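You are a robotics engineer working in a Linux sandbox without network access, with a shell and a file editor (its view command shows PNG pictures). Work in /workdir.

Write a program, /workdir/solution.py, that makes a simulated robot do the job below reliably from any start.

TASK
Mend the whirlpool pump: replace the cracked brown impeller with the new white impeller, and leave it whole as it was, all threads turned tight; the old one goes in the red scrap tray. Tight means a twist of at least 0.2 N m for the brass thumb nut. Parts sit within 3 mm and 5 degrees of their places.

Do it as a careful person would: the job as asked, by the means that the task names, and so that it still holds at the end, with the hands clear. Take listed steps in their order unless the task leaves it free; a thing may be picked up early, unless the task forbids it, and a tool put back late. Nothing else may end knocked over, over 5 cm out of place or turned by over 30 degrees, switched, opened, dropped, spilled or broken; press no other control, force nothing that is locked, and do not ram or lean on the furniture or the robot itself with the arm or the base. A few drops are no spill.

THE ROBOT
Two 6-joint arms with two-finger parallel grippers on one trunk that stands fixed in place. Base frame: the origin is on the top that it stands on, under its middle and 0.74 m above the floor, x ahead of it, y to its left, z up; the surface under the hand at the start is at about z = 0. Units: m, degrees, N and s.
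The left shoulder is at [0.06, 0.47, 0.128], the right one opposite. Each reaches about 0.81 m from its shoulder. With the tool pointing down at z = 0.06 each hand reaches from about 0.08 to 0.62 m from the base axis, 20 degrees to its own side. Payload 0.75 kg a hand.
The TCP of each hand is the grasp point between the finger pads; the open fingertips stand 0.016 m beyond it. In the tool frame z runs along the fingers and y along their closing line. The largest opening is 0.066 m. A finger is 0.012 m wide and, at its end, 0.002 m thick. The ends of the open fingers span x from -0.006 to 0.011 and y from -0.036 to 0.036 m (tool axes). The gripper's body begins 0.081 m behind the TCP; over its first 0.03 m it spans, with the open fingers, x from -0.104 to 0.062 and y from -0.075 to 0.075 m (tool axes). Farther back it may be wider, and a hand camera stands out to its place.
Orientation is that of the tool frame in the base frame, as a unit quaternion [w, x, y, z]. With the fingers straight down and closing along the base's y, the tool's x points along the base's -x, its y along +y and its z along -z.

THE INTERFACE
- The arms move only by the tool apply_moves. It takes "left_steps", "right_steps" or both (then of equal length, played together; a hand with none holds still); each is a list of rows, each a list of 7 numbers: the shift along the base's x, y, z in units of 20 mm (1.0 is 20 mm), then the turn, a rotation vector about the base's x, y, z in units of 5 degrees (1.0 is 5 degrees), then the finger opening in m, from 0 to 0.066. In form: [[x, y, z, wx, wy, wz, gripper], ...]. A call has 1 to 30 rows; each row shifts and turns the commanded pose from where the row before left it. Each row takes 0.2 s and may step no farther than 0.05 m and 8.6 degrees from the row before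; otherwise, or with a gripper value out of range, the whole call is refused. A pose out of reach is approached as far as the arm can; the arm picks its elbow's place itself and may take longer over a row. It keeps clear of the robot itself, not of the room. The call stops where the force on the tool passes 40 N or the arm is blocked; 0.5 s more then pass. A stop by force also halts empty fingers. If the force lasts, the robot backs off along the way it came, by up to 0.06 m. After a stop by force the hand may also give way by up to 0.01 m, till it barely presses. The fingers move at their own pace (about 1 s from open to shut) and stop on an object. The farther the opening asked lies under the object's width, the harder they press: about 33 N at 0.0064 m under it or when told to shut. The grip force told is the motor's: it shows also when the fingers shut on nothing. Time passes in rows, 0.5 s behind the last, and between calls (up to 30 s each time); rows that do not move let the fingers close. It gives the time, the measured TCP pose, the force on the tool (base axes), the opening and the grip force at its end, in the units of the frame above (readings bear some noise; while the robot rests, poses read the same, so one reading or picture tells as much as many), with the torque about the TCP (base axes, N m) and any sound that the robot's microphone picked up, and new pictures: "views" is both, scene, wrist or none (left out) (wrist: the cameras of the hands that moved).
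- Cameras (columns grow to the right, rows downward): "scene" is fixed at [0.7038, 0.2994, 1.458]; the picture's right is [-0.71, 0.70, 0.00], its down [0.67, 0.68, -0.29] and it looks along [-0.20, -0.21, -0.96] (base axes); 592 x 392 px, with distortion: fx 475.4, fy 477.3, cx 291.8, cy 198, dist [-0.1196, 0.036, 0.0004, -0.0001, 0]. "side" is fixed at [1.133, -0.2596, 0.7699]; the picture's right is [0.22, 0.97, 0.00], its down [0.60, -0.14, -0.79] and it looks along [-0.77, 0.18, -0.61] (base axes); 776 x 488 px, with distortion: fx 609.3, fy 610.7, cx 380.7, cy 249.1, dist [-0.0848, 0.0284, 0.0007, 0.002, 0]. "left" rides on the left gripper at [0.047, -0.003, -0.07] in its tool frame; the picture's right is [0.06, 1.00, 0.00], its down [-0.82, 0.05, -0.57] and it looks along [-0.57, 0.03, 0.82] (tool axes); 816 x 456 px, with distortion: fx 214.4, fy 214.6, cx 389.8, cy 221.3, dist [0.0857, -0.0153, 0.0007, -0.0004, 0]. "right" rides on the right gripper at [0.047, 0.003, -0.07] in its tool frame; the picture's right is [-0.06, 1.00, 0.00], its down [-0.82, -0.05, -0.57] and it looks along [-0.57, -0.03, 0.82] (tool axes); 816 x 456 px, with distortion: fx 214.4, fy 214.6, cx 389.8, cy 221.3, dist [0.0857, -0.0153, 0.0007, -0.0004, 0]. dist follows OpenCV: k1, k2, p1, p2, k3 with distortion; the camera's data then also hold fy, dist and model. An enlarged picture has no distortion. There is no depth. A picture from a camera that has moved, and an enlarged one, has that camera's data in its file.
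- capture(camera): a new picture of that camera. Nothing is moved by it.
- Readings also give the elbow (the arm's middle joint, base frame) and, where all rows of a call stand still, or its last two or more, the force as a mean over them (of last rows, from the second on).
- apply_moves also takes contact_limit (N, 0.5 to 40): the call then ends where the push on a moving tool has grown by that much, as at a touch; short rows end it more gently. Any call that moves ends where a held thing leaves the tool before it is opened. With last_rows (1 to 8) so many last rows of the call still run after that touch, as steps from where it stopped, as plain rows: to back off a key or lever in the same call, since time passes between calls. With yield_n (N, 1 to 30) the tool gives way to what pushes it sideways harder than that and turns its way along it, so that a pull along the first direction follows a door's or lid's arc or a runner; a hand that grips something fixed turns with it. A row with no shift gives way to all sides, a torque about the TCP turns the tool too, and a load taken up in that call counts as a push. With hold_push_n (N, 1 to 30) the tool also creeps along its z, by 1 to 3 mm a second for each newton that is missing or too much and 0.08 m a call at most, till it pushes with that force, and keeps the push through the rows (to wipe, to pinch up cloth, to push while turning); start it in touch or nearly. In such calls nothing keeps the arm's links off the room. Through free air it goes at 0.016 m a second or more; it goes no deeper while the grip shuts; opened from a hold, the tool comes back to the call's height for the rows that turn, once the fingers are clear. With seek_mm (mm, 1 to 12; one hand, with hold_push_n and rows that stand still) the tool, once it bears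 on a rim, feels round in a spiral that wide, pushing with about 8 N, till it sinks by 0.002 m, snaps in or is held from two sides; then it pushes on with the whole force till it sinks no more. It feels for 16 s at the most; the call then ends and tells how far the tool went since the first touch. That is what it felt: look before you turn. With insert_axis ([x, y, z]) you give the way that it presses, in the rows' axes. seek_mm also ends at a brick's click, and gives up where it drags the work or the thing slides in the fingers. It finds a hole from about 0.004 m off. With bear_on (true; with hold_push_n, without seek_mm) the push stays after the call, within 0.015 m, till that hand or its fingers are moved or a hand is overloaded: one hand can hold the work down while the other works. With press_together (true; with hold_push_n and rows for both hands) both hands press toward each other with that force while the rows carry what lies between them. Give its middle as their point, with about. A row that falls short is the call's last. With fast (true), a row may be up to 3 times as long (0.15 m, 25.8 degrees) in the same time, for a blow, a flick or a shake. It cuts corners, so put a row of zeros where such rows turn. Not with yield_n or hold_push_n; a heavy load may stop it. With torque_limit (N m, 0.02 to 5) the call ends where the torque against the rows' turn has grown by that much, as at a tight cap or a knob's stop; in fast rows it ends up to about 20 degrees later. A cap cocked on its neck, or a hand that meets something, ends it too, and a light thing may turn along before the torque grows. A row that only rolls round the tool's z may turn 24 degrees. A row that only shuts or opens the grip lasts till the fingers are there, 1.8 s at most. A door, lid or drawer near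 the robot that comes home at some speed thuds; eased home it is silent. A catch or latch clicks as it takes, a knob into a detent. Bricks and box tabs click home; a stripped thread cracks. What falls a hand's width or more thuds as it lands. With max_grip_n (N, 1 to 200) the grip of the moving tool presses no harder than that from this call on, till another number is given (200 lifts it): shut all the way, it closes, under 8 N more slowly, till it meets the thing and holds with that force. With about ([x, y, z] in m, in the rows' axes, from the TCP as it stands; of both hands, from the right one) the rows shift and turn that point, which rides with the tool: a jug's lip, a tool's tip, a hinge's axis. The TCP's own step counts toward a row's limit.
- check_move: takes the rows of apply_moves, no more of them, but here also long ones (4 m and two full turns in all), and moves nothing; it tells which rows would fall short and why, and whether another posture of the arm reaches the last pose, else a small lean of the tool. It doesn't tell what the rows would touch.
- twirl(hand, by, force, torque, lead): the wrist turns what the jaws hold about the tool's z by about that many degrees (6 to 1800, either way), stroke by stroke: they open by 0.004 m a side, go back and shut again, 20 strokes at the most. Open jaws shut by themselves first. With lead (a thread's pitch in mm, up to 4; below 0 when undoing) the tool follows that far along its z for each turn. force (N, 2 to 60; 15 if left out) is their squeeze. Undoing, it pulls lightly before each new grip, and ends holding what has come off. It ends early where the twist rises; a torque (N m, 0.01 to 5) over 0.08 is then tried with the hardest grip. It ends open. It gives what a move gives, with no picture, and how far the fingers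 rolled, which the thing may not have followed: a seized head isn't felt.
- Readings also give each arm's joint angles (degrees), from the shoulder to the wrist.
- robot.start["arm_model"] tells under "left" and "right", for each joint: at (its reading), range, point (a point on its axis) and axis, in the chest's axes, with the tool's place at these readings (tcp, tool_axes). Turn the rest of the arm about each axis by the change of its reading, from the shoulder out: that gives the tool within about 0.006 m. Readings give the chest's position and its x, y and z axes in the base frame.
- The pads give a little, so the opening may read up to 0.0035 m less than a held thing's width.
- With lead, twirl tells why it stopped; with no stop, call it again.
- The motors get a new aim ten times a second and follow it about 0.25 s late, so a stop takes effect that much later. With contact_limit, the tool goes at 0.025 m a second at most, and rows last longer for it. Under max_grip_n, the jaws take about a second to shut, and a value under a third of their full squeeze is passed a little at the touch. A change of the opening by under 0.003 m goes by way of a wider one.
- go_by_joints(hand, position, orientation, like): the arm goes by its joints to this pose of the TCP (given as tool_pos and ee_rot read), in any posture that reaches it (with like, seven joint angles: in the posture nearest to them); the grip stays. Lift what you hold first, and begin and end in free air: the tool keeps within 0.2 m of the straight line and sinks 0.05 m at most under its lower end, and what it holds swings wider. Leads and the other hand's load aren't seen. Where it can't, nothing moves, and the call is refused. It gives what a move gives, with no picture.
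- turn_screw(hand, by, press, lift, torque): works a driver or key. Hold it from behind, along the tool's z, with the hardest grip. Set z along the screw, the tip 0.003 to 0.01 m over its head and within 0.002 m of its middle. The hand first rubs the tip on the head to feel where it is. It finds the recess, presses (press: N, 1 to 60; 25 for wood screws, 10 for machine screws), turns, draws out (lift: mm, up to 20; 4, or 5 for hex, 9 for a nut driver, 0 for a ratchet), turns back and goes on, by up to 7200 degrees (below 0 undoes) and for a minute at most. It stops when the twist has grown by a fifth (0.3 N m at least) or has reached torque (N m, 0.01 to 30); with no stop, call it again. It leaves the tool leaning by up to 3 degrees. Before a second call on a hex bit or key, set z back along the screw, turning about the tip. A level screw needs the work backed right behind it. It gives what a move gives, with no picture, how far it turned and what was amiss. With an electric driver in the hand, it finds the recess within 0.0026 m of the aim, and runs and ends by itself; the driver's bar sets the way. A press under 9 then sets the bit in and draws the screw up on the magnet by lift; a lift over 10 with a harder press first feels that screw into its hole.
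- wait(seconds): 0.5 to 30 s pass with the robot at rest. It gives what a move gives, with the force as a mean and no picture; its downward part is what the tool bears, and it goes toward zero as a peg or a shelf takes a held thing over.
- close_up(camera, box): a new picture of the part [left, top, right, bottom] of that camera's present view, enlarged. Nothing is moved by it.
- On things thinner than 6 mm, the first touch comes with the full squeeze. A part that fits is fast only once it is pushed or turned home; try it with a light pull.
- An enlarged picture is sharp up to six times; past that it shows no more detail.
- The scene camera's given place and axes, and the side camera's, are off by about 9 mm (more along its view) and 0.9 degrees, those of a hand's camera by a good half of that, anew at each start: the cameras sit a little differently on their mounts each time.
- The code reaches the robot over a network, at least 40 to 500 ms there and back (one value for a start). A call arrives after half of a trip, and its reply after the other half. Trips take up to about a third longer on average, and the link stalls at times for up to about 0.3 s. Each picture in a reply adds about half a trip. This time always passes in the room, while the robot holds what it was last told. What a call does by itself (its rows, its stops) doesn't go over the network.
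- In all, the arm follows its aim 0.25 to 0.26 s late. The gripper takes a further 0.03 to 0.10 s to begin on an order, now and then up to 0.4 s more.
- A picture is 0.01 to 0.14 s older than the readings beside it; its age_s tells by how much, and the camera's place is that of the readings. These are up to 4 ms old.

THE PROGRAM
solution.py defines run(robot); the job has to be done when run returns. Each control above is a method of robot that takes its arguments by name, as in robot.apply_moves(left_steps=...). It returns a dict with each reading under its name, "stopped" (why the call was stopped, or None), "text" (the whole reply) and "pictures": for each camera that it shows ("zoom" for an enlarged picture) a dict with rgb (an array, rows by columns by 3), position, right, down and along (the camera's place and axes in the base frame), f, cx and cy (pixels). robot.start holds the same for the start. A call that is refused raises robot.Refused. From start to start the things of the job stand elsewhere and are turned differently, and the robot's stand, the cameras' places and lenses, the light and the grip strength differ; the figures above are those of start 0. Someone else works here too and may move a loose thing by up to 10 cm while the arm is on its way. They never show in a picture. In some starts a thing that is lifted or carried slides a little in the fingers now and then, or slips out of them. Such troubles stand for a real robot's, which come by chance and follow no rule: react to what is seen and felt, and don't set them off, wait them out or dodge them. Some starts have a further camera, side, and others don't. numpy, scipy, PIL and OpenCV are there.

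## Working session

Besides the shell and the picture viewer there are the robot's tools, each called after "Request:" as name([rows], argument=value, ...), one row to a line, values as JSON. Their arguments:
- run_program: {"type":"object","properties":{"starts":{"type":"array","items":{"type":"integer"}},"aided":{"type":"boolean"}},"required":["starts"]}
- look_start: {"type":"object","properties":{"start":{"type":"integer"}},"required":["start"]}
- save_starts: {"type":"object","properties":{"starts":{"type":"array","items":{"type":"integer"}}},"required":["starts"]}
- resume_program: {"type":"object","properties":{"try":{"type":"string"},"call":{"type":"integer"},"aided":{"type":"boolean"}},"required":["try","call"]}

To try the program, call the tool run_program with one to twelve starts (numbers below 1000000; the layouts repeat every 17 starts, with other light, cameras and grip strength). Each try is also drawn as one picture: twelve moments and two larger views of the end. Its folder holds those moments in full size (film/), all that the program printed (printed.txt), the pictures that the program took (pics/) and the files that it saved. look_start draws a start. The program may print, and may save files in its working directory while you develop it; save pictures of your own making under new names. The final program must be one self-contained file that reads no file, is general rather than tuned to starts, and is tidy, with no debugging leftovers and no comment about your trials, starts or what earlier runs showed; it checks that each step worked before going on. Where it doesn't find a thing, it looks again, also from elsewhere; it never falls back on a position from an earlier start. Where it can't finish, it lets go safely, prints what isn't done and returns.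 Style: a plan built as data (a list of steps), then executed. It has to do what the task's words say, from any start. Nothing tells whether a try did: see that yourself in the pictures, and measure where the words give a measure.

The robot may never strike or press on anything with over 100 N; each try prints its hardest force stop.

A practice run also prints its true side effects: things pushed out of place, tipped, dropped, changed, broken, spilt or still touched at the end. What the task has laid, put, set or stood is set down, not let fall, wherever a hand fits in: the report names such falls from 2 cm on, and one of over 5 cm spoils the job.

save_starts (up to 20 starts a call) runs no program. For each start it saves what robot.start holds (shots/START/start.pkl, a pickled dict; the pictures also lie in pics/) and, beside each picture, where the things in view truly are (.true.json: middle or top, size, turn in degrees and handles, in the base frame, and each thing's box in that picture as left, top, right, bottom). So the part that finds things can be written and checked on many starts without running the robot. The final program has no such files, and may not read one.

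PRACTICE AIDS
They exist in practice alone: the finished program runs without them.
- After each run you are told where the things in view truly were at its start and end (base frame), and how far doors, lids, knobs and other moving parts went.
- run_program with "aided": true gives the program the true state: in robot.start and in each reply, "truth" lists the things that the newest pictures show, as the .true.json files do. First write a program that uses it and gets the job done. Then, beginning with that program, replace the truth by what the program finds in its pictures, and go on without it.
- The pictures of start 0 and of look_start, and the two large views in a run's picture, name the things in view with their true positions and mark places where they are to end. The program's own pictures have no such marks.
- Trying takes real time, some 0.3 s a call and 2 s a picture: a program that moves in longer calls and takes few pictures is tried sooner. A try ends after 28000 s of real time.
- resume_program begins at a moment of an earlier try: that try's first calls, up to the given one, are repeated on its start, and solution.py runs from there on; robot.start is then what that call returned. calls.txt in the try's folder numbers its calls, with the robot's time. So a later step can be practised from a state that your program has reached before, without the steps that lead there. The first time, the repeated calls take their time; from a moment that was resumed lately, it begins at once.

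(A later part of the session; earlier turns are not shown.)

Request:
run_program(starts=[0,14,6,5], aided=true)

```text
start 0: the program ran to its end; ended at 1408 s after 560 calls; force stops 1, the hardest at 40 N; side effects: none; picture: runs/018_start0/film.png
truly, at the start (base frame, m): pump motor middle [0.295, 0.034, 0.081], turned 119.0 degrees; pump cover middle [0.295, 0.034, 0.167], turned 119.0 degrees; new white impeller middle [0.561, -0.096, 0.016], turned -178.0 degrees; brass thumb nut middle [0.227, -0.004, 0.16], turned 119.0 degrees; brass thumb nut middle [0.354, -0.017, 0.16], turned 119.0 degrees; brass thumb nut middle [0.283, 0.111, 0.16], turned 119.0 degrees; cracked brown impeller middle [0.295, 0.034, 0.155], turned 119.0 degrees; red scrap tray middle [0.098, 0.16, 0.015], turned 150.0 degrees; pump leaflet middle [0.378, -0.398, 0.133], turned 140.0 degrees; green spares tray middle [0.516, -0.248, 0.007], turned 135.0 degrees
truly, at the end (base frame, m): pump motor middle [0.295, 0.032, 0.081], turned 118.0 degrees; pump cover middle [0.295, 0.032, 0.167], turned 118.0 degrees; new white impeller middle [0.295, 0.032, 0.155], turned -123.0 degrees; brass thumb nut middle [0.226, -0.004, 0.162], turned -44.0 degrees; brass thumb nut middle [0.152, -0.155, 0.019], turned 166.0 degrees; brass thumb nut middle [0.327, 0.237, 0.019], turned -176.0 degrees; cracked brown impeller middle [0.087, 0.168, 0.02], turned 94.0 degrees; scrap top [0.098, 0.16, 0.004], turned 150.0 degrees; pump leaflet middle [0.378, -0.398, 0.133], turned 140.0 degrees; yellow t-shirt middle [0.277, -0.644, 0.034]
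find the things on the table
look the pump over
map the table
unscrew the first nut and lay it aside
unscrew the second nut and lay it aside
unscrew the third nut and lay it aside
lift the cover off and lay it aside
   (call 252, t 703.1)
  the left arm was stopped in row 5 (left hand): the force on the tool passed its limit at 40 N (the readings are from after the stop); the commanded pose is now the measured one
pull the brown impeller off and put it in the red tray
push the white impeller onto the shaft
put the cover back
screw the first nut on tight
   (call 400, t 993.0)
  the first nut slipped out of the fingers
   (call 466, t 1120.0)
  the pump is not where it was
   (call 494, t 1199.8)
  the pump is not where it was
   (call 510, t 1249.4)
  the pump is not where it was
   (call 530, t 1308.1)
  the pump is not where it was
   (call 551, t 1369.6)
  the pump is not where it was
Not done: screw the first nut on tight; screw the second nut on tight; screw the third nut on tight; take the hands away
sim 1407.3 real 2099 cpu 220

start 14: the program ran to its end; ended at 683 s after 305 calls; force stops 0; side effects: none; picture: runs/018_start14/film.png
truly, at the start (base frame, m): pump motor middle [0.174, -0.099, 0.081], turned 126.0 degrees; pump cover middle [0.174, -0.099, 0.167], turned 126.0 degrees; new white impeller middle [0.561, -0.07, 0.016], turned 133.0 degrees; brass thumb nut middle [0.111, -0.145, 0.16], turned 126.0 degrees; brass thumb nut middle [0.238, -0.143, 0.16], turned 126.0 degrees; brass thumb nut middle [0.152, -0.024, 0.16], turned 126.0 degrees; cracked brown impeller middle [0.174, -0.099, 0.155], turned 126.0 degrees; scrap top [0.383, 0.039, 0.004], turned 138.0 degrees; pump leaflet middle [0.395, -0.424, 0.133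], turned 140.0 degrees; red scrap tray middle [0.383, 0.039, 0.015], turned 138.0 degrees; green spares tray middle [0.511, -0.254, 0.007], turned 134.0 degrees
truly, at the end (base frame, m): pump motor middle [0.172, -0.1, 0.081], turned 127.0 degrees; pump cover middle [0.12, 0.15, 0.032], turned 148.0 degrees; new white impeller middle [0.561, -0.07, 0.016], turned 133.0 degrees; brass thumb nut middle [-0.092, -0.211, 0.019], turned -150.0 degrees; brass thumb nut middle [0.387, -0.15, 0.019], turned 124.0 degrees; brass thumb nut middle [-0.002, -0.27, 0.019], turned -132.0 degrees; cracked brown impeller middle [-0.091, -0.12, 0.016], turned -177.0 degrees; scrap top [0.383, 0.039, 0.004], turned 138.0 degrees; pump leaflet middle [0.395, -0.424, 0.133], turned 140.0 degrees; yellow t-shirt middle [0.277, -0.644, 0.034]; green spares tray middle [0.511, -0.254, 0.007], turned 134.0 degrees
find the things on the table
look the pump over
map the table
unscrew the first nut and lay it aside
unscrew the second nut and lay it aside
unscrew the third nut and lay it aside
lift the cover off and lay it aside
pull the brown impeller off and put it in the red tray
  the red tray is not where it was
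  the red tray is not where it was
  the red tray is not where it was
  the red tray is not where it was
  the red tray is not where it was
  the red tray is not where it was
Not done: pull the brown impeller off and put it in the red tray; push the white impeller onto the shaft; put the cover back; screw the first nut on tight; screw the second nut on tight; screw the third nut on tight; take the hands away
sim 683.2 real 1102 cpu 108

start 6: the program ran to its end; ended at 225 s after 101 calls; force stops 0; side effects: none; picture: runs/018_start6/film.png
truly, at the start (base frame, m): pump motor middle [0.177, -0.076, 0.081], turned 140.0 degrees; pump cover middle [0.178, -0.076, 0.167], turned 140.0 degrees; new white impeller middle [0.424, -0.154, 0.016], turned 90.0 degrees; brass thumb nut middle [0.127, -0.136, 0.16], turned 140.0 degrees; brass thumb nut middle [0.251, -0.104, 0.16], turned 140.0 degrees; brass thumb nut middle [0.139, -0.009, 0.16], turned 140.0 degrees; cracked brown impeller middle [0.177, -0.076, 0.155], turned 140.0 degrees; scrap top [0.085, 0.121, 0.004], turned 130.0 degrees; pump leaflet middle [0.395, -0.428, 0.133], turned 130.0 degrees; green spares tray middle [0.523, -0.248, 0.007], turned 132.0 degrees
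truly, at the end (base frame, m): pump motor middle [0.175, -0.078, 0.081], turned 141.0 degrees; pump cover middle [0.176, -0.078, 0.167], turned 141.0 degrees; new white impeller middle [0.424, -0.154, 0.016], turned 90.0 degrees; brass thumb nut middle [0.125, -0.131, 0.168], turned -172.0 degrees; brass thumb nut middle [0.249, -0.104, 0.16], turned 141.0 degrees; brass thumb nut middle [0.135, -0.011, 0.16], turned 141.0 degrees; cracked brown impeller middle [0.175, -0.078, 0.155], turned 141.0 degrees; scrap top [0.085, 0.121, 0.004], turned 130.0 degrees; pump leaflet middle [0.395, -0.428, 0.133], turned 130.0 degrees; yellow t-shirt middle [0.277, -0.644, 0.034]
find the things on the table
look the pump over
map the table
unscrew the first nut and lay it aside
   (call 15, t 46.8)
  the pump is not where it was
   (call 79, t 182.0)
  the first nut does not come off
   (call 83, t 191.4)
  the first nut is not in its place on the pump
   (call 88, t 202.7)
  the first nut is not where it should be
   (call 93, t 209.2)
  the first nut is not where it should be
   (call 98, t 215.2)
  the first nut is not where it should be
Not done: unscrew the first nut and lay it aside; unscrew the second nut and lay it aside; unscrew the third nut and lay it aside; lift the cover off and lay it aside; pull the brown impeller off and put it in the red tray; push the white impeller onto the shaft; put the cover back; screw the first nut on tight; screw the second nut on tight; screw the third nut on tight; take the hands away
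sim 225.1 real 389 cpu 47

start 5: the program ran to its end; ended at 695 s after 280 calls; force stops 0; side effects: none; picture: runs/018_start5/film.png
truly, at the start (base frame, m): pump motor middle [0.379, 0.065, 0.081], turned 125.0 degrees; pump cover middle [0.38, 0.065, 0.167], turned 125.0 degrees; new white impeller middle [0.515, -0.139, 0.02], turned -85.0 degrees; brass thumb nut middle [0.315, 0.021, 0.16], turned 125.0 degrees; brass thumb nut middle [0.443, 0.02, 0.16], turned 125.0 degrees; brass thumb nut middle [0.36, 0.141, 0.16], turned 125.0 degrees; cracked brown impeller middle [0.379, 0.065, 0.155], turned 125.0 degrees; scrap top [0.049, 0.231, 0.004], turned 141.0 degrees; pump leaflet middle [0.403, -0.331, 0.133], turned 136.0 degrees; green spares tray middle [0.516, -0.177, 0.007], turned 135.0 degrees; red scrap tray middle [0.049, 0.231, 0.015], turned 141.0 degrees
truly, at the end (base frame, m): pump motor middle [0.379, 0.066, 0.081], turned 128.0 degrees; pump cover middle [0.379, 0.068, 0.167], turned 128.0 degrees; new white impeller middle [0.515, -0.139, 0.02], turned -85.0 degrees; brass thumb nut middle [0.268, 0.27, 0.019], turned -178.0 degrees; brass thumb nut middle [0.434, -0.039, 0.019], turned -39.0 degrees; brass thumb nut middle [0.181, -0.028, 0.019], turned 145.0 degrees; cracked brown impeller middle [0.379, 0.066, 0.155], turned 128.0 degrees; scrap top [0.049, 0.231, 0.004], turned 141.0 degrees; pump leaflet middle [0.403, -0.331, 0.133], turned 136.0 degrees; yellow t-shirt middle [0.277, -0.573, 0.034]
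find the things on the table
look the pump over
map the table
unscrew the first nut and lay it aside
unscrew the second nut and lay it aside
unscrew the third nut and lay it aside
   (call 242, t 594.1)
  the third nut does not come off
   (call 260, t 641.2)
  the fingers have no nut between them
   (call 264, t 651.0)
  the third nut is not in its place on the pump
   (call 270, t 671.0)
  the third nut is not where it should be
   (call 275, t 679.3)
  no arm can take the third nut
   (call 277, t 684.1)
  no arm can take the third nut
Not done: unscrew the third nut and lay it aside; lift the cover off and lay it aside; pull the brown impeller off and put it in the red tray; push the white impeller onto the shaft; put the cover back; screw the first nut on tight; screw the second nut on tight; screw the third nut on tight; take the hands away
sim 694.4 real 1166 cpu 85
```

```bash
cd /workdir && sed -n 8,75p runs/018_start6/log.txt | cut -c1-200; echo ......; tail -95 runs/018_start6/log.txt | head -70 | cut -c1-200
```

```text
   3   13.0 >l 23 p[158.0 64.5 319.3] y-77 l10 lag[0.5 -0.0 -2.6] [ 0.5 -0.2 -0. ] w65.9 F[-2.7, 13.1, -10.2] Tz-0.04 
   4   13.0 TRUTH tray 85 121 15 y130 t0
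   4   13.0 pattern dark 4 0.77 [175.8 -82.1 135.0] y0.0 ax(0.0,0.0)
   4   13.0 #0 pump2 0.74 [171.7 -77.3 139.2] y0.1 ax(-0.6,0.3)
   6   13.0 #1 pump10 0.81 [172.3 -78.2 138.2] y137.7 ax(-0.8,1.4)
   6   13.0 #2 pump12 0.78 [172.3 -77.8 138.4] y137.7 ax(-0.8,1.2)
   6   13.0 twist [-0.5  1.3  0. ]
   6   13.0 WITHDRAW
   7   24.6  >l 17 p[301.2 468.6 331.6] y-1 l15 lag[2.9 -1.3 -0.2] [ 0.   0.  -0.5] w65.9 F[7.0, -1.0, 7.5] Tz0.01 
   8   24.6 pattern dark 4 0.83 [185.8 -53.3 135.0] y0.0 ax(0.0,0.0)
   8   24.6 pattern paper 4 0.99 [384.9 -420.3 0.0] y130.1 ax(0.0,0.0)
   8   24.6 pattern red 3 1.00 [83.3 120.0 0.0] y130.0 ax(0.0,0.0)
   8   24.6 pattern pale 2 1.00 [418.5 -147.6 0.0] y0.0 ax(0.0,0.0)
   8   24.6 UNSCREW first nut
   8   24.6  SET_ROUND first nut 1
   8   24.6   = stance (right 0 -79.61 240.4)
  10   36.4   >r 33 p[-68.0 -274.9 122.0] y-237 l0 lag[0.2 -1.4 5.0] [-0.   0.4 -0.2] w45.2 F[-0.2, 1.8, 4.1] Tz0.0 
  12   36.4   = calibrate 0.8153
  14   46.8   >r 34 p[116.1 -134.9 225.9] y-80 l1 lag[-1.1 -3.2 -2.4] [-1.4 -0.6 -0. ] w45.2 F[-1.3, -9.9, -6.1] Tz-0.04 
  15   46.8   #3 pump12 0.37 [172.0 -68.2 125.4] y137.2 ax(1.5,1.0)
  15   46.8   #4 pump12 0.37 [172.0 -68.2 125.4] y137.2 ax(1.5,1.0)
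  15   46.8   #5 nut 0.41 [118.5 -124.6 136.2] y-132.8 ax(1.5,1.0)
  15   46.8   #6 pump12 0.36 [171.2 -67.7 126.3] y136.9 ax(1.5,0.8)
  15   46.8   !!TROUBLE the pump is not where it was
  15   46.8 RECOVER
  16   49.9  >r 1 p[116.4 -134.6 226.1] y-80 l1 lag[-0.8 -2.9 -2.2] [-1.3 -0.7 -0.1] w60.1 F[-1.0, -1.6, 1.1] Tz-0.03 
  17   51.5  >r 5 p[116.6 -133.8 271.0] y-80 l1 lag[-0.6 -2.1 -2.3] [-1.1 -0.7 -0.1] w60.1 F[-1.1, -9.5, -7.4] Tz0.0 
  17   51.5  OVERLOOK
  18   57.8   >r 21 p[152.7 -131.3 314.6] y75 l9 lag[-0.6 1.7 -7.6] [-1.1  0.8  0.1] w60.1 F[0.4, 3.1, -1.7] Tz-0.05 
  19   57.8   pattern dark 4 0.83 [153.0 -75.7 135.3] y0.0 ax(0.0,0.0)
  19   57.8   #7 pump2 0.74 [156.9 -71.7 140.4] y0.4 ax(4.0,-1.3)
  21   57.8   #8 pump10 0.80 [156.6 -71.5 140.5] y143.4 ax(3.5,-1.8)
  21   57.8   #9 pump12 0.77 [156.6 -71.5 140.5] y143.5 ax(3.6,-1.7)
  21   57.8   twist [-3.9  0.7  0. ]
  21   57.8 UNSCREW first nut
  21   57.8  SET_ROUND first nut 1
  21   57.8   = stance (right 0 -80.48 239.5)
  22   68.2   >r 24 p[120.5 -138.7 228.3] y-80 l2 lag[-0.6 0.6 -4.1] [-1.8 -0.5  0.1] w44.7 F[2.5, 11.6, 5.3] Tz0.03 
  23   68.2   #10 pump12 0.80 [166.3 -74.7 140.2] y142.4 ax(0.1,-0.5)
  23   68.2   #11 pump12 0.80 [166.3 -74.7 140.2] y142.4 ax(0.1,-0.5)
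  23   68.2   #12 nut 0.85 [118.6 -136.5 145.6] y-127.6 ax(0.4,-0.6)
  23   68.2   #13 pump12 0.81 [166.4 -74.8 140.1] y142.4 ax(0.1,-0.5)
  23   68.2   twist [-4.   1.1  0. ]
  23   68.2   = see_pump [0.3 78.0 6.0] y90.0 ax(-0.4,-0.1)
  24   71.8   >r 5 p[117.0 -138.7 212.0] y-80 l-1 lag[-2.5 -0.8 3.3] [-0.7 -0.7  0.3] w44.7 F[-0.1, 1.6, 4.8] Tz0.05 
  26   71.8   #14 pump12 0.73 [167.1 -75.0 140.5] y142.1 ax(-0.3,-0.1)
  26   71.8   #15 nut 0.68 [119.1 -136.4 146.3] y-127.9 ax(-0.2,-0.4)
  26   71.8   #16 pump12 0.77 [167.3 -75.1 140.2] y142.2 ax(-0.4,-0.1)
  26   71.8   twist [-3.7  1.2  0. ]
  26   71.8   = see_pump [0.5 78.0 6.4] y90.0 ax(-0.4,0.2)
  27   74.5   >r 5 p[118.9 -137.1 183.7] y-81 l-0 lag[-2.6 -1.1 2.1] [-0.6 -0.5  0.3] w37.8 F[-0.6, 1.1, 4.3] Tz-0.05 
  28   74.5   TRUTH tray 523 -248 7 y132 t0
  29   74.5   #17 pump12 0.67 [167.3 -75.3 139.5] y141.8 ax(0.1,-0.2)
  29   74.5   #18 nut 0.70 [119.2 -136.9 145.2] y-128.2 ax(-0.1,-0.0)
  29   74.5   #19 pump12 0.67 [167.3 -75.3 139.5] y141.8 ax(0.0,-0.2)
  29   74.5   twist [-3.7  1.4  0. ]
  29   74.5   = see_pump [-0.3 78.1 5.8] y90.0 ax(0.2,-0.0)
  30   79.8  >r 15 p[119.1 -137.0 182.2] y-121 l1 lag[-2.4 -1.0 0.6] [-1.   0.1 -0.6] w24.6 F[-2.5, -4.4, -0.1] Tz-0.09 
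  31   83.6  >r 15 p[121.2 -139.5 177.5] y-81 l1 lag[-0.3 -3.5 -4.1] [-1.4 -0.6  0.3] w38.1 F[-1.0, -4.3, -4.2] Tz-0.03 
  32   87.7  >r 15 p[117.5 -139.5 178.3] y-121 l2 lag[-4.0 -3.5 -3.3] [-2.   0.2  0.2] w25.2 F[-1.8, -2.8, 0.1] Tz-0.03 
  33   91.5  >r 15 p[121.1 -139.5 177.3] y-80 l1 lag[-0.4 -3.5 -4.3] [-1.6 -0.6  0.4] w38.2 F[-0.4, -4.1, -4.2] Tz0.0 
  34   91.5  TRUTH moto 177 -77 81 y140 t0 | cove 177 -77 167 y140 t0 | nut 127 -137 162 y56 t0 | nut 250 -104 160 y140 t0 | nut 138 -9 160 y140 t0 | impe 177 -77 155 y140 t0
  35   91.5  #20 pump12 0.61 [165.9 -76.5 139.5] y142.6 ax(0.3,0.5)
  35   91.5  #21 nut 0.67 [118.9 -138.2 146.6] y-127.4 ax(-0.1,0.1)
  35   91.5  #22 pump12 0.66 [166.3 -76.2 139.3] y142.4 ax(0.2,0.2)
  35   91.5  twist [-3.9  1.2  0. ]
  35   91.5  = see_pump [-0.2 78.1 6.9] y90.2 ax(0.2,0.3)
  36   94.1  >r 5 p[120.0 -138.1 185.3] y-81 l0 lag[-1.4 -1.4 2.7] [-0.7 -0.5  0. ] w38.2 F[0.4, 1.5, 4.9] Tz0.0 
......
  53  135.3  >r 5 p[118.0 -138.7 185.3] y-80 l0 lag[-2.2 -0.8 2.2] [-0.8 -0.5 -0. ] w38.3 F[0.4, 1.6, 5.9] Tz-0.02 
  54  139.3  >r 15 p[118.3 -139.1 185.3] y-121 l0 lag[-1.9 -1.2 2.2] [-0.7 -0.  -0.3] w26.3 F[-0.4, -1.4, 3.5] Tz0.0 
  55  143.1  >r 15 p[119.0 -142.2 179.8] y-80 l1 lag[-1.2 -4.3 -3.3] [-1.6 -0.6  0.2] w38.3 F[-1.7, -8.5, -5.3] Tz-0.05 
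  56  147.2  >r 15 p[117.3 -141.1 180.1] y-120 l1 lag[-2.9 -3.2 -3.0] [-1.7  0.3 -0.2] w24.3 F[-1.9, -6.4, -0.3] Tz-0.03 
  57  151.2  >r 15 p[119.7 -141.4 179.4] y-80 l1 lag[-0.5 -3.5 -3.7] [-1.5 -0.7  0.3] w38.4 F[-0.7, -6.5, -3.2] Tz0.0 
  58  151.2  TRUTH nut 127 -138 166 y-179 t0 | tray 85 121 15 y130 t0 | tray 523 -248 7 y132 t0
  59  151.2  #29 pump12 0.62 [165.5 -77.5 139.4] y143.1 ax(0.1,0.2)
  59  151.2  #30 nut 0.71 [118.9 -139.6 151.3] y-126.9 ax(-0.3,0.4)
  59  151.2  #31 pump12 0.65 [165.4 -77.3 139.5] y143.0 ax(-0.0,0.0)
  59  151.2  twist [-3.9  1.2  0. ]
  59  151.2  = see_pump [-0.4 77.7 11.7] y90.1 ax(0.4,-0.1)
  60  153.8  >r 5 p[118.9 -140.0 184.3] y-81 l-0 lag[-1.7 -1.2 1.9] [-0.8 -0.4 -0.1] w38.4 F[-0.5, 1.3, 5.4] Tz-0.01 
  61  155.4  >r 5 p[120.1 -140.9 222.4] y-81 l1 lag[-0.5 -2.1 -8.0] [-2.2 -0.6 -0. ] w45.4 F[-0.9, -2.3, -5.9] Tz0.0 
  61  155.4 PICK first nut
  61  155.4  = best_grip (right 79.96 0)
  62  163.9  >r 27 p[117.9 -138.4 230.6] y80 l-1 lag[-0.5 1.2 -5.1] [-0.5  0.7  0.2] w45.4 F[1.7, 11.1, 3.6] Tz-0.01 
  63  163.9  #32 pump12 0.85 [164.2 -76.2 139.0] y143.8 ax(0.9,0.1)
  63  163.9  #33 pump12 0.85 [164.2 -76.2 139.0] y143.8 ax(0.9,0.1)
  63  163.9  #34 nut 0.87 [117.9 -139.4 152.5] y-126.2 ax(1.4,0.1)
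  63  163.9  #35 pump12 0.85 [164.3 -76.0 138.9] y143.9 ax(1.1,0.2)
  63  163.9  twist [-4.9  0.9  0. ]
  63  163.9  = see_pump [0.4 78.7 12.6] y89.8 ax(-0.3,-0.2)
  64  167.3  >r 5 p[118.7 -140.8 213.3] y80 l1 lag[-1.9 -0.8 1.6] [0.6 0.8 0.2] w45.4 F[-0.1, 1.9, 5.6] Tz0.0 
  66  167.3  #36 pump12 0.79 [166.0 -75.9 140.3] y143.5 ax(-0.1,-0.1)
  66  167.3  #37 nut 0.72 [119.6 -138.6 152.2] y-126.5 ax(-0.0,-0.7)
  66  167.3  #38 pump12 0.84 [166.0 -75.9 140.3] y143.5 ax(-0.1,-0.0)
  66  167.3  twist [-4.8  0.9  0. ]
  66  167.3  = see_pump [0.1 78.0 12.0] y90.0 ax(-0.4,0.5)
  67  169.9  >r 5 p[118.9 -138.3 189.0] y80 l-0 lag[-2.6 -0.5 1.7] [ 0.6  0.8 -0.1] w45.4 F[0.1, 0.5, 5.0] Tz0.0 
  68  171.6  >r 5 p[119.7 -138.6 189.3] y80 l-0 lag[-2.4 -0.5 2.0] [0.5 0.9 0.2] w45.4 F[0.5, 1.1, 4.0] Tz0.01 
  70  171.6  #39 pump12 0.78 [165.9 -75.9 140.4] y143.2 ax(0.1,-0.1)
  70  171.6  #40 nut 0.72 [119.4 -138.2 152.1] y-126.8 ax(-0.3,-0.9)
  70  171.6  #41 pump12 0.85 [165.9 -75.9 140.5] y143.2 ax(-0.0,-0.0)
  70  171.6  twist [-4.8  0.9  0. ]
  70  171.6  = see_pump [-0.1 77.7 11.7] y90.0 ax(-0.3,0.8)
  71  173.8  >r 1 p[119.5 -138.4 187.9] y80 l-0 lag[-2.6 -0.3 0.6] [0.3 0.8 0.2] w25.2 F[0.4, 5.0, 7.1] Tz0.0 
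  72  174.6  >r 1 p[119.2 -139.4 188.6] y80 l-1 lag[-2.9 -1.3 -4.7] [0.1 0.9 0.4] w25.1 F[-2.4, -3.3, -7.5] Tz0.01 
  73  175.4  >r 1 p[119.7 -140.3 193.6] y80 l-1 lag[-2.4 -2.2 -5.7] [-0.4  0.9  0.2] w26.3 F[-1.8, -5.3, -5.6] Tz0.0 
  74  176.2  >r 1 p[120.0 -140.4 198.4] y80 l-1 lag[-2.1 -2.3 -6.9] [-0.6  0.9  0.2] w25.0 F[-2.0, -4.3, -7.0] Tz0.0 
  75  176.2  TRUTH nut 127 -139 171 y-175 t2
  76  176.2  #42 nut 0.30 [120.2 -140.9 162.3] y-126.8 ax(-0.3,-0.1)
  76  176.2  #43 nut 0.72 [119.8 -138.5 156.7] y-126.8 ax(1.0,-2.0)
  76  176.2  #44 pump11 0.85 [165.9 -75.9 140.1] y143.4 ax(0.1,-0.1)
  76  176.2  twist [-4.9  1.   0. ]
  76  176.2  = see_pump [-0.3 77.7 16.6] y89.8 ax(-1.8,1.0)
  77  178.9  >r 5 p[116.1 -134.7 202.0] y80 l2 lag[-5.5 3.3 14.9] [ 2.9  0.8 -0.1] w25.3 F[-1.0, 4.3, 26.0] Tz-0.04 
  77  178.9  LET_GO right
  78  180.3   >r 2 p[119.8 -138.8 187.6] y80 l-0 lag[-1.8 -0.8 0.5] [ 0.4  0.7 -0.1] w44.9 F[0.0, 1.3, 5.0] Tz0.0 
  79  182.0   >r 5 p[119.7 -139.5 227.0] y80 l-1 lag[-1.9 -1.5 -8.1] [-0.7  1.   0.1] w44.9 F[-0.3, -2.7, -6.2] Tz0.02 
  79  182.0  !!TROUBLE the first nut does not come off
  79  182.0 RECOVER
  80  183.0  >r 1 p[119.8 -140.0 228.1] y80 l-1 lag[-1.8 -2.0 -7.0] [-0.7  0.8  0.1] w60.0 F[-1.0, -3.9, -5.5] Tz-0.03 
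  81  184.6  >r 5 p[120.8 -139.2 276.5] y80 l-1 lag[-0.8 -1.2 -3.6] [-0.1  0.7  0.3] w60.0 F[-2.3, -9.0, -8.0] Tz-0.01 
  81  184.6 UNSCREW first nut
  81  184.6  SET_ROUND first nut 1
  81  184.6   = stance (right 0 -80.18 239.8)
  82  191.4   >r 24 p[119.8 -137.8 230.9] y-81 l2 lag[0.3 0.8 -2.2] [-1.5 -0.6 -0.4] w45.1 F[2.2, 7.2, 4.7] Tz-0.02 
  83  191.4   TRUTH cove 176 -78 167 y141 t0 | nut 125 -131 168 y-172 t27
  83  191.4   #45 pump12 0.61 [166.1 -76.8 140.7] y143.7 ax(-0.8,-0.1)
  83  191.4   #46 pump12 0.61 [166.1 -76.8 140.7] y143.7 ax(-0.8,-0.1)
  83  191.4   #47 nut 0.21 [119.2 -135.1 157.6] y-126.3 ax(-0.9,-0.0)
  83  191.4   #48 pump12 0.81 [166.1 -76.8 140.7] y143.7 ax(-0.9,-0.1)
  83  191.4   twist [-4.1  1.2  0. ]
  83  191.4   !!TROUBLE the first nut is not in its place on the pump
  83  191.4 RECOVER
  84  194.2  >r 1 p[119.6 -138.0 230.4] y-80 l2 lag[0.1 0.6 -2.7] [-1.5 -0.6 -0.2] w59.8 F[2.1, 7.6, 5.2] Tz-0.03 
  85  195.8  >r 5 p[119.3 -139.1 274.9] y-80 l2 lag[-0.2 -0.5 -3.2] [-1.4 -0.7  0. ] w59.8 F[-1.6, -9.1, -6.5] Tz-0.02 
  85  195.8 PICK first nut
  85  195.8  LOCATE first nut
  86  202.7   >r 25 p[107.5 -200.1 159.2] y80 l0 lag[-0.6 -1.2 2.2] [ 0.5  0.6 -0.1] w59.8 F[0.4, 0.3, 4.9] Tz0.05 
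```

```bash
cd /workdir && awk '$1>=168 && $1<=270' runs/018_start5/log.txt | grep -v -e twist -e ' #[0-9]* pump' | cut -c1-170
```

```text
 168  407.8  >l 14 p[440.4 24.1 177.3] y2 l31 lag[3.7 6.6 -7.0] [0.2 0.4 0.8] w26.1 F[-10.8, 19.0, -3.0] Tz-0.19 
 169  411.6  >l 14 p[435.7 16.2 184.7] y-97 l31 lag[-5.1 -4.8 0.4] [-0.3  2.2  1.4] w38.0 F[-10.7, 4.7, -4.1] Tz0.37 
 170  415.5  >l 14 p[441.9 24.1 174.2] y2 l30 lag[5.2 6.6 -10.1] [0.6 0.6 0.6] w25.1 F[-9.9, 18.7, -5.7] Tz-0.21 
 171  419.3  >l 14 p[438.0 20.0 186.2] y-98 l30 lag[-2.8 -1.0 1.9] [-0.3  1.6  0.4] w38.0 F[-12.3, 8.5, -3.5] Tz0.2 
 172  419.3  TRUTH moto 380 65 81 y125 t0 | nut 443 20 163 y-23 t0 | impe 380 65 155 y125 t0
 173  419.3  #91 nut 0.68 [442.5 18.5 153.8] y-32.7 ax(-0.8,0.2)
 173  419.3  = see_pump [-75.1 -26.1 8.2] y-160.1 ax(0.3,-0.1)
 174  423.0  >l 5 p[443.3 22.5 189.9] y-99 l30 lag[2.4 3.3 2.8] [ 0.2  0.9 -0.4] w38.0 F[-0.4, 0.0, 3.2] Tz-0.09 
 175  425.0  >l 5 p[442.1 23.8 189.5] y-99 l30 lag[2.4 3.4 2.7] [ 0.1  0.8 -0.5] w38.0 F[1.5, -0.5, 5.0] Tz-0.15 
 176  428.8  >l 14 p[441.0 24.3 178.0] y2 l30 lag[5.5 7.6 -9.0] [0.4 0.9 0.8] w25.2 F[-10.0, 19.7, -5.0] Tz-0.14 
 177  432.9  >l 14 p[437.5 20.6 187.1] y-99 l30 lag[-2.1 0.4 0.1] [ 0.1  1.4 -0.1] w38.3 F[-14.9, 11.6, -3.5] Tz0.25 
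 178  436.9  >l 14 p[441.0 24.3 176.4] y2 l30 lag[5.5 7.6 -10.6] [0.4 0.6 0.5] w26.2 F[-8.6, 17.5, -5.8] Tz-0.14 
 179  440.7  >l 14 p[439.2 23.4 184.5] y-99 l30 lag[-0.4 3.2 -2.5] [ 0.3  1.5 -0.3] w38.0 F[-14.6, 12.6, -6.5] Tz0.12 
 180  444.8  >l 14 p[439.0 24.3 176.1] y2 l30 lag[3.5 7.6 -10.9] [0.6 1.2 0.7] w26.0 F[-10.8, 20.7, -4.4] Tz-0.1 
 181  448.9  >l 14 p[439.2 22.9 185.0] y-99 l30 lag[-0.4 2.7 -2.0] [ 0.2  1.5 -0.1] w37.8 F[-14.9, 12.1, -4.8] Tz0.15 
 182  452.7  >l 14 p[439.8 24.4 176.5] y2 l30 lag[4.3 7.7 -10.5] [0.4 0.7 0.5] w25.2 F[-11.2, 20.7, -5.5] Tz-0.12 
 183  456.5  >l 14 p[438.1 22.2 186.5] y-98 l30 lag[-1.5 2.0 -0.5] [ 0.3  1.3 -0. ] w38.0 F[-14.5, 11.4, -4.8] Tz0.13 
 184  460.3  >l 14 p[439.3 24.2 177.2] y2 l30 lag[3.8 7.5 -9.8] [0.7 1.  0.7] w25.2 F[-12.0, 19.6, -5.0] Tz-0.1 
 185  464.1  >l 14 p[437.6 20.5 187.8] y-98 l30 lag[-2.0 0.3 0.8] [-0.1  1.6  0. ] w38.1 F[-13.7, 9.6, -3.8] Tz0.14 
 186  464.1  TRUTH impe 515 -139 20 y-85 t0 | nut 444 20 164 y47 t0
 187  464.1  #94 nut 0.73 [443.8 22.6 152.8] y-32.2 ax(0.4,1.2)
 187  464.1  = see_pump [-75.0 -25.3 9.6] y-160.1 ax(0.9,-1.1)
 188  467.7  >l 5 p[444.8 29.2 186.7] y-99 l30 lag[2.9 4.5 2.2] [-0.2  0.8 -0.3] w38.1 F[2.3, -1.3, 4.5] Tz-0.2 
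 189  469.7  >l 5 p[443.7 28.6 188.2] y-99 l30 lag[2.3 4.9 3.2] [ 0.2  0.7 -0.4] w38.1 F[2.9, -2.4, 4.8] Tz-0.2 
 190  473.7  >l 14 p[438.3 24.3 179.0] y2 l30 lag[0.3 4.6 -5.1] [0.2 0.6 0.2] w25.3 F[-11.0, 20.1, -1.6] Tz-0.14 
 191  477.6  >l 14 p[439.2 22.3 184.5] y-99 l30 lag[-2.9 -0.9 0.4] [-0.   1.5 -0.3] w38.2 F[-14.0, 10.6, -5.5] Tz0.09 
 192  481.6  >l 14 p[438.5 24.4 174.8] y2 l30 lag[0.5 4.7 -9.3] [0.6 1.  0.1] w25.2 F[-11.1, 19.5, -3.8] Tz-0.13 
 193  485.5  >l 14 p[438.1 21.2 187.8] y-98 l31 lag[-4.0 -2.0 3.7] [-0.5  1.7  0.8] w38.0 F[-11.2, 8.6, -2.7] Tz0.24 
 194  489.5  >l 14 p[438.6 24.4 174.4] y2 l30 lag[0.6 4.7 -9.7] [0.5 0.8 0.4] w25.1 F[-9.9, 17.5, -4.9] Tz-0.11 
 195  493.3  >l 14 p[439.8 23.7 183.6] y-99 l30 lag[-2.3 0.5 -0.5] [ 0.1  1.4 -0.2] w37.6 F[-15.3, 12.2, -5.7] Tz0.09 
 196  497.1  >l 14 p[437.9 24.5 174.1] y2 l30 lag[-0.1 4.8 -10.0] [0.5 1.  0.4] w26.0 F[-13.0, 21.0, -4.0] Tz-0.17 
 197  500.9  >l 14 p[439.9 24.4 183.9] y-99 l30 lag[-2.2 1.2 -0.2] [ 0.   1.4 -0.3] w37.9 F[-15.1, 11.2, -6.0] Tz0.13 
 198  504.9  >l 14 p[437.9 24.3 174.3] y2 l30 lag[-0.1 4.6 -9.8] [0.5 0.9 0.4] w24.8 F[-11.4, 18.6, -5.8] Tz-0.15 
 199  508.8  >l 14 p[437.9 20.8 187.7] y-98 l31 lag[-4.2 -2.4 3.6] [-0.5  1.6  0.6] w38.6 F[-12.4, 8.0, -1.6] Tz0.28 
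 200  508.8  TRUTH nut 268 270 19 y-178 t0 | nut 444 20 165 y86 t0
 201  508.8  #97 nut 0.76 [444.1 22.2 153.1] y-32.1 ax(-0.3,0.9)
 201  508.8  = see_pump [-75.3 -25.2 10.3] y-160.2 ax(0.8,-0.6)
 202  512.4  >l 5 p[443.7 28.2 183.9] y-99 l30 lag[1.6 5.1 0.3] [ 0.   1.2 -0.4] w38.6 F[4.4, -4.2, 5.5] Tz-0.16 
 203  514.6  >l 5 p[444.8 27.3 189.2] y-99 l30 lag[2.0 4.3 2.7] [ 0.3  0.7 -0.5] w38.6 F[3.5, -2.9, 4.5] Tz-0.16 
 204  518.6  >l 14 p[439.1 24.5 178.7] y2 l30 lag[0.8 4.3 -5.4] [0.3 0.6 0.1] w25.7 F[-10.9, 19.3, -1.9] Tz-0.13 
 205  522.4  >l 14 p[437.5 20.2 187.8] y-98 l31 lag[-4.8 -3.6 3.7] [-0.5  1.6  0.5] w38.6 F[-10.9, 6.3, -1.5] Tz0.33 
 206  526.2  >l 14 p[439.8 24.5 178.6] y2 l30 lag[1.5 4.3 -5.5] [-0.1  0.4  0.2] w26.3 F[-8.5, 16.9, -2.5] Tz-0.19 
 207  530.0  >l 14 p[438.2 21.2 187.4] y-98 l31 lag[-4.1 -2.6 3.3] [-0.4  1.5  0.8] w37.9 F[-11.8, 7.1, -3.4] Tz0.32 
 208  533.8  >l 14 p[438.2 24.5 175.2] y2 l30 lag[-0.1 4.3 -8.9] [0.4 1.  0.5] w24.9 F[-12.1, 19.6, -4.4] Tz-0.17 
 209  537.7  >l 14 p[442.1 26.7 182.7] y-99 l30 lag[-0.2 2.9 -1.4] [0.2 1.5 0. ] w37.7 F[-15.1, 12.1, -6.0] Tz0.15 
 210  541.5  >l 14 p[437.9 24.6 174.3] y1 l30 lag[-0.4 4.4 -9.8] [ 0.7  0.8 -0.2] w24.7 F[-10.5, 19.0, -4.1] Tz-0.14 
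 211  545.4  >l 14 p[438.0 20.9 187.7] y-98 l31 lag[-4.3 -2.9 3.6] [-0.4  1.5  0.5] w37.9 F[-11.9, 8.5, -2.2] Tz0.18 
 212  545.4  TRUTH nut 444 20 166 y43 t0
 213  545.4  #100 nut 0.67 [440.6 17.7 157.7] y-31.9 ax(0.2,-0.4)
 214  545.4  #104 nut 0.85 [439.7 15.9 157.7] y-31.8 ax(0.3,0.5)
 214  545.4  = see_pump [-75.4 -25.1 10.7] y-160.0 ax(1.3,-0.3)
 214  545.4  = see_pump [-75.4 -25.1 10.7] y-160.0 ax(1.3,-0.3)
 215  551.5  >l 5 p[439.6 22.4 191.0] y-99 l30 lag[1.0 5.1 2.5] [ 0.1  0.5 -0.3] w38.0 F[1.7, -1.3, 5.5] Tz-0.16 
 216  553.4  >l 5 p[441.8 20.1 191.6] y-99 l30 lag[2.1 3.6 2.9] [ 0.2  1.  -0.3] w38.0 F[1.9, -0.1, 4.7] Tz-0.21 
 217  555.2  >l 5 p[434.8 25.2 224.2] y-99 l29 lag[4.0 1.0 -12.5] [ 0.9  2.2 -0. ] w46.0 F[-4.0, 3.8, -6.8] Tz0.13 
 217  555.2 PICK third nut
 217  555.2  = best_grip (left -49.93 30)
 218  561.3  >l 12 p[437.5 22.8 239.9] y-50 l30 lag[-0.4 2.0 -1.6] [-0.2  0.9 -0.3] w46.0 F[-12.5, 14.1, -8.0] Tz-0.01 
 219  561.3  #108 nut 0.87 [443.9 21.3 149.2] y-33.1 ax(-0.6,1.0)
 219  561.3  = see_pump [-75.9 -26.5 9.7] y-160.3 ax(0.3,0.7)
 220  566.5  >l 6 p[442.7 30.3 208.5] y-50 l30 lag[2.0 4.3 2.7] [-0.1  0.4 -0.3] w46.0 F[1.4, 0.0, 4.4] Tz-0.04 
 222  566.5  #111 nut 0.70 [445.2 23.3 150.2] y-32.6 ax(-1.1,0.8)
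 222  566.5  = see_pump [-75.1 -26.0 11.4] y-161.0 ax(0.6,0.5)
 223  570.0  >l 6 p[441.8 28.2 186.9] y-50 l30 lag[1.8 4.0 4.2] [-0.3  0.2 -0.4] w46.0 F[0.5, 0.4, 3.5] Tz0.0 
 225  570.0  #114 nut 0.62 [444.5 24.3 150.9] y-31.6 ax(-1.2,0.4)
 225  570.0  = see_pump [-74.2 -26.0 12.9] y-160.0 ax(1.5,0.4)
 226  573.8  >l 6 p[440.3 28.3 184.8] y-50 l30 lag[-0.2 4.5 4.1] [-0.3  0.1 -0.1] w46.0 F[0.6, -0.5, 5.1] Tz-0.05 
 227  576.0  >l 6 p[444.1 27.5 183.9] y-50 l30 lag[1.6 4.3 3.1] [-0.3  0.1 -0.3] w46.0 F[1.5, -1.4, 5.1] Tz-0.08 
 229  576.0  #117 nut 0.67 [444.4 23.9 151.1] y-31.6 ax(-1.4,1.1)
 229  576.0  = see_pump [-74.4 -26.0 13.0] y-160.0 ax(1.9,0.4)
 230  579.4  >l 1 p[441.9 26.3 178.7] y-50 l29 lag[-0.6 3.1 -2.1] [ 0.2  0.8 -0.3] w25.2 F[-8.5, 9.6, 0.1] Tz0.06 
 231  580.4  >l 1 p[441.8 26.2 178.8] y-50 l29 lag[-0.7 3.0 -8.0] [ 0.6  1.1 -0.4] w25.2 F[-10.2, 10.2, -5.7] Tz-0.01 
 232  581.4  >l 1 p[441.0 26.7 179.7] y-50 l28 lag[-1.5 3.5 -13.1] [ 1.1  1.7 -0.4] w25.2 F[-10.4, 11.4, -10.6] Tz-0.04 
 233  582.4  >l 1 p[440.4 27.4 180.7] y-50 l27 lag[-2.1 4.2 -18.1] [ 1.6  2.4 -0.3] w25.1 F[-13.0, 13.7, -12.9] Tz-0.01 
 234  583.3  >l 1 p[439.6 28.4 182.1] y-50 l27 lag[-2.9 5.2 -22.7] [ 2.1  2.9 -0.3] w25.1 F[-14.3, 16.1, -18.8] Tz-0.03 
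 235  584.3  >l 1 p[438.8 29.6 183.6] y-50 l26 lag[-3.7 6.4 -27.2] [ 2.6  3.4 -0.3] w25.1 F[-18.5, 19.5, -21.8] Tz-0.03 
 236  585.3  >l 1 p[436.5 30.1 185.9] y-50 l25 lag[-6.0 6.9 -30.9] [ 3.   3.9 -0.4] w25.1 F[-20.3, 21.8, -25.4] Tz0.0 
 237  585.3  TRUTH moto 377 67 84 y124 t3 | cove 375 71 170 y124 t3 | nut 439 24 172 y44 t2 | impe 376 69 159 y124 t3
 238  585.3  #119 nut 0.53 [437.3 29.1 156.2] y-31.4 ax(2.0,-1.9)
 238  585.3  #120 nut 0.79 [439.4 27.1 157.4] y-31.2 ax(-2.9,3.0)
 239  585.3  TRUTH cove 376 71 170 y124 t3 | nut 181 -28 19 y145 t0 | tray 516 -177 7 y135 t0 | leaf 403 -331 133 y136 t0
 239  585.3  #122 nut 0.91 [440.1 26.1 156.3] y-31.2 ax(-2.7,3.0)
 239  585.3  = see_pump [-75.5 -26.1 11.3] y-158.7 ax(1.2,0.3)
 239  585.3  = see_pump [-75.5 -26.1 11.3] y-158.7 ax(1.2,0.3)
 240  590.9  >l 6 p[441.3 23.8 178.3] y-50 l30 lag[0.6 0.3 -3.4] [ 0.   0.5 -0.7] w25.1 F[11.3, -13.0, 7.3] Tz-0.08 
 240  590.9  LET_GO left
 241  592.3   >l 2 p[440.0 25.4 174.0] y-50 l29 lag[-0.7 1.9 -7.7] [ 0.4  0.9 -0.3] w45.2 F[6.7, -7.9, 2.9] Tz-0.11 
 242  594.1   >l 5 p[440.3 25.7 218.9] y-50 l29 lag[-0.4 2.2 -10.8] [ 0.5  1.3 -0.2] w45.2 F[-3.8, 4.2, -6.4] Tz0.03 
 242  594.1  !!TROUBLE the third nut does not come off
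 242  594.1 RECOVER
 243  595.4  >l 1 p[440.5 26.0 219.3] y-50 l29 lag[-0.2 2.5 -10.4] [ 0.7  1.1 -0.1] w60.3 F[-2.1, 2.1, -4.7] Tz0.04 
 244  597.2  >l 5 p[439.3 25.9 271.5] y-50 l29 lag[-1.4 2.4 -3.2] [-0.1  0.7 -0.3] w60.3 F[-12.9, 12.9, -9.4] Tz-0.01 
 244  597.2 UNSCREW third nut
 244  597.2  SET_ROUND third nut 1
 244  597.2   = stance (left 30 -104.4 5.649)
 245  601.3   >l 12 p[439.0 35.4 234.6] y-104 l30 lag[-0.1 2.6 -2.2] [ 0.4  1.4 -0.1] w44.9 F[-17.7, 12.8, -6.9] Tz0.16 
 246  601.3   TRUTH moto 379 64 81 y124 t0 | cove 380 65 167 y124 t0 | nut 443 18 166 y46 t0 | impe 379 64 155 y124 t0
 246  601.3   #127 nut 0.86 [440.9 25.2 153.9] y-34.4 ax(1.1,-2.3)
 246  601.3   = see_pump [-74.4 -26.3 11.5] y-160.9 ax(0.3,-0.5)
 247  605.1   >l 5 p[443.8 27.8 210.3] y-104 l30 lag[1.0 4.6 1.0] [ 0.4  1.3 -0.1] w44.9 F[6.5, -2.9, 6.0] Tz-0.14 
 248  605.1   TRUTH impe 515 -139 20 y-85 t0 | nut 268 270 19 y-178 t0
 249  605.1   #130 nut 0.65 [442.8 20.5 155.7] y-33.5 ax(0.6,0.5)
 249  605.1   = see_pump [-74.8 -25.8 11.6] y-160.2 ax(0.0,-0.8)
 250  608.5   >l 5 p[444.4 25.0 189.2] y-104 l30 lag[1.9 3.9 2.1] [ 0.4  0.9 -0.2] w38.2 F[3.7, -2.6, 4.9] Tz-0.16 
 251  610.5   >l 5 p[442.8 25.9 189.5] y-105 l30 lag[1.2 4.1 3.5] [ 0.3  1.  -0.5] w38.2 F[2.1, -1.1, 5.7] Tz-0.17 
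 253  610.5   #133 nut 0.73 [443.0 19.9 154.8] y-33.6 ax(0.8,1.4)
 253  610.5   = see_pump [-75.1 -25.4 11.9] y-160.6 ax(0.9,-1.2)
 254  616.4  >l 15 p[437.0 21.4 181.3] y6 l31 lag[-1.0 3.6 -3.3] [ 0.4 -0.  -0.5] w25.0 F[-10.0, 15.9, -8.2] Tz-0.15 
 255  620.4  >l 15 p[443.3 25.9 182.1] y-104 l30 lag[0.9 4.3 -2.5] [0.6 1.5 0.3] w38.3 F[-15.9, 12.6, -4.8] Tz0.11 
 256  624.4  >l 15 p[441.2 28.1 177.6] y6 l30 lag[3.2 10.3 -7.0] [1.3 0.7 0.1] w23.6 F[-13.2, 22.6, -7.4] Tz-0.13 
 257  628.6  >l 15 p[442.9 25.5 182.4] y-104 l30 lag[0.5 3.9 -2.2] [ 0.4  1.4 -0.2] w38.6 F[-16.9, 13.1, -6.7] Tz0.2 
 258  632.8  >l 15 p[436.0 20.0 181.4] y5 l31 lag[-2.0 2.2 -3.2] [ 0.4  0.2 -0.6] w22.9 F[-10.3, 17.8, -6.0] Tz-0.15 
 259  636.8  >l 15 p[444.4 27.4 182.3] y-103 l30 lag[2.0 5.8 -2.3] [0.4 1.5 0.6] w38.3 F[-16.5, 12.9, -6.2] Tz0.14  heard: thud
 260  641.2  >l 15 p[438.4 21.6 182.2] y6 l31 lag[0.4 3.8 -2.4] [ 0.3  0.2 -0.5] w0.0 F[-9.3, 18.1, -5.4] Tz-0.1 
 260  641.2  !!TROUBLE the fingers have no nut between them
 260  641.2 RECOVER
 261  642.8  >l 1 p[439.3 22.0 181.7] y6 l31 lag[1.3 4.2 -2.9] [ 0.3  0.1 -0.1] w44.7 F[1.8, -3.7, 2.2] Tz0.07 
 262  644.6  >l 5 p[433.3 30.5 210.7] y6 l30 lag[3.1 0.2 -18.9] [ 1.6  0.6 -0. ] w44.7 F[3.7, -5.4, -5.0] Tz-0.11 
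 262  644.6 UNSCREW third nut
 262  644.6  SET_ROUND third nut 1
 262  644.6   = stance (left 30 -99.46 0.5425)
 263  651.0   >l 18 p[439.2 33.8 233.3] y-100 l30 lag[1.4 3.4 -1.6] [ 0.3  1.6 -0.1] w44.7 F[-17.9, 14.2, -9.8] Tz0.22 
 264  651.0   TRUTH moto 379 66 81 y128 t0 | cove 379 68 167 y128 t0 | nut 434 -39 19 y-39 t180 | impe 379 66 155 y128 t0
 264  651.0   #137 nut 0.32 [443.3 25.4 149.1] y-33.1 ax(-0.2,0.4)
 264  651.0   !!TROUBLE the third nut is not in its place on the pump
 264  651.0 RECOVER
 265  654.4  >l 1 p[439.5 33.1 230.1] y-99 l30 lag[1.7 2.7 -4.8] [ 0.4  1.8 -0. ] w59.8 F[8.0, -5.8, 4.6] Tz-0.13 
 266  656.4  >l 5 p[423.0 47.8 263.8] y-99 l29 lag[5.4 0.6 -16.1] [1.2 2.4 0.1] w59.8 F[5.9, -3.7, -3.6] Tz0.12 
 266  656.4 PICK third nut
 266  656.4  LOCATE third nut
 267  663.8   >l 15 p[300.8 471.5 338.0] y-0 l15 lag[2.7 1.4 6.2] [-0.7 -0.2 -0.3] w59.8 F[6.8, -0.1, 5.0] Tz0.12 
 268  671.0   >r 24 p[445.4 -38.5 156.2] y-263 l20 lag[-3.6 -2.2 -0.4] [-0.6  1.7  0. ] w66.2 F[-15.0, -12.9, -3.9] Tz-0.11 
 270  671.0   #139 nut 0.45 [420.2 93.0 -6.4] y-33.2 ax(-1.6,0.0)
 270  671.0   !!TROUBLE the third nut is not where it should be
 270  671.0 RECOVER
```

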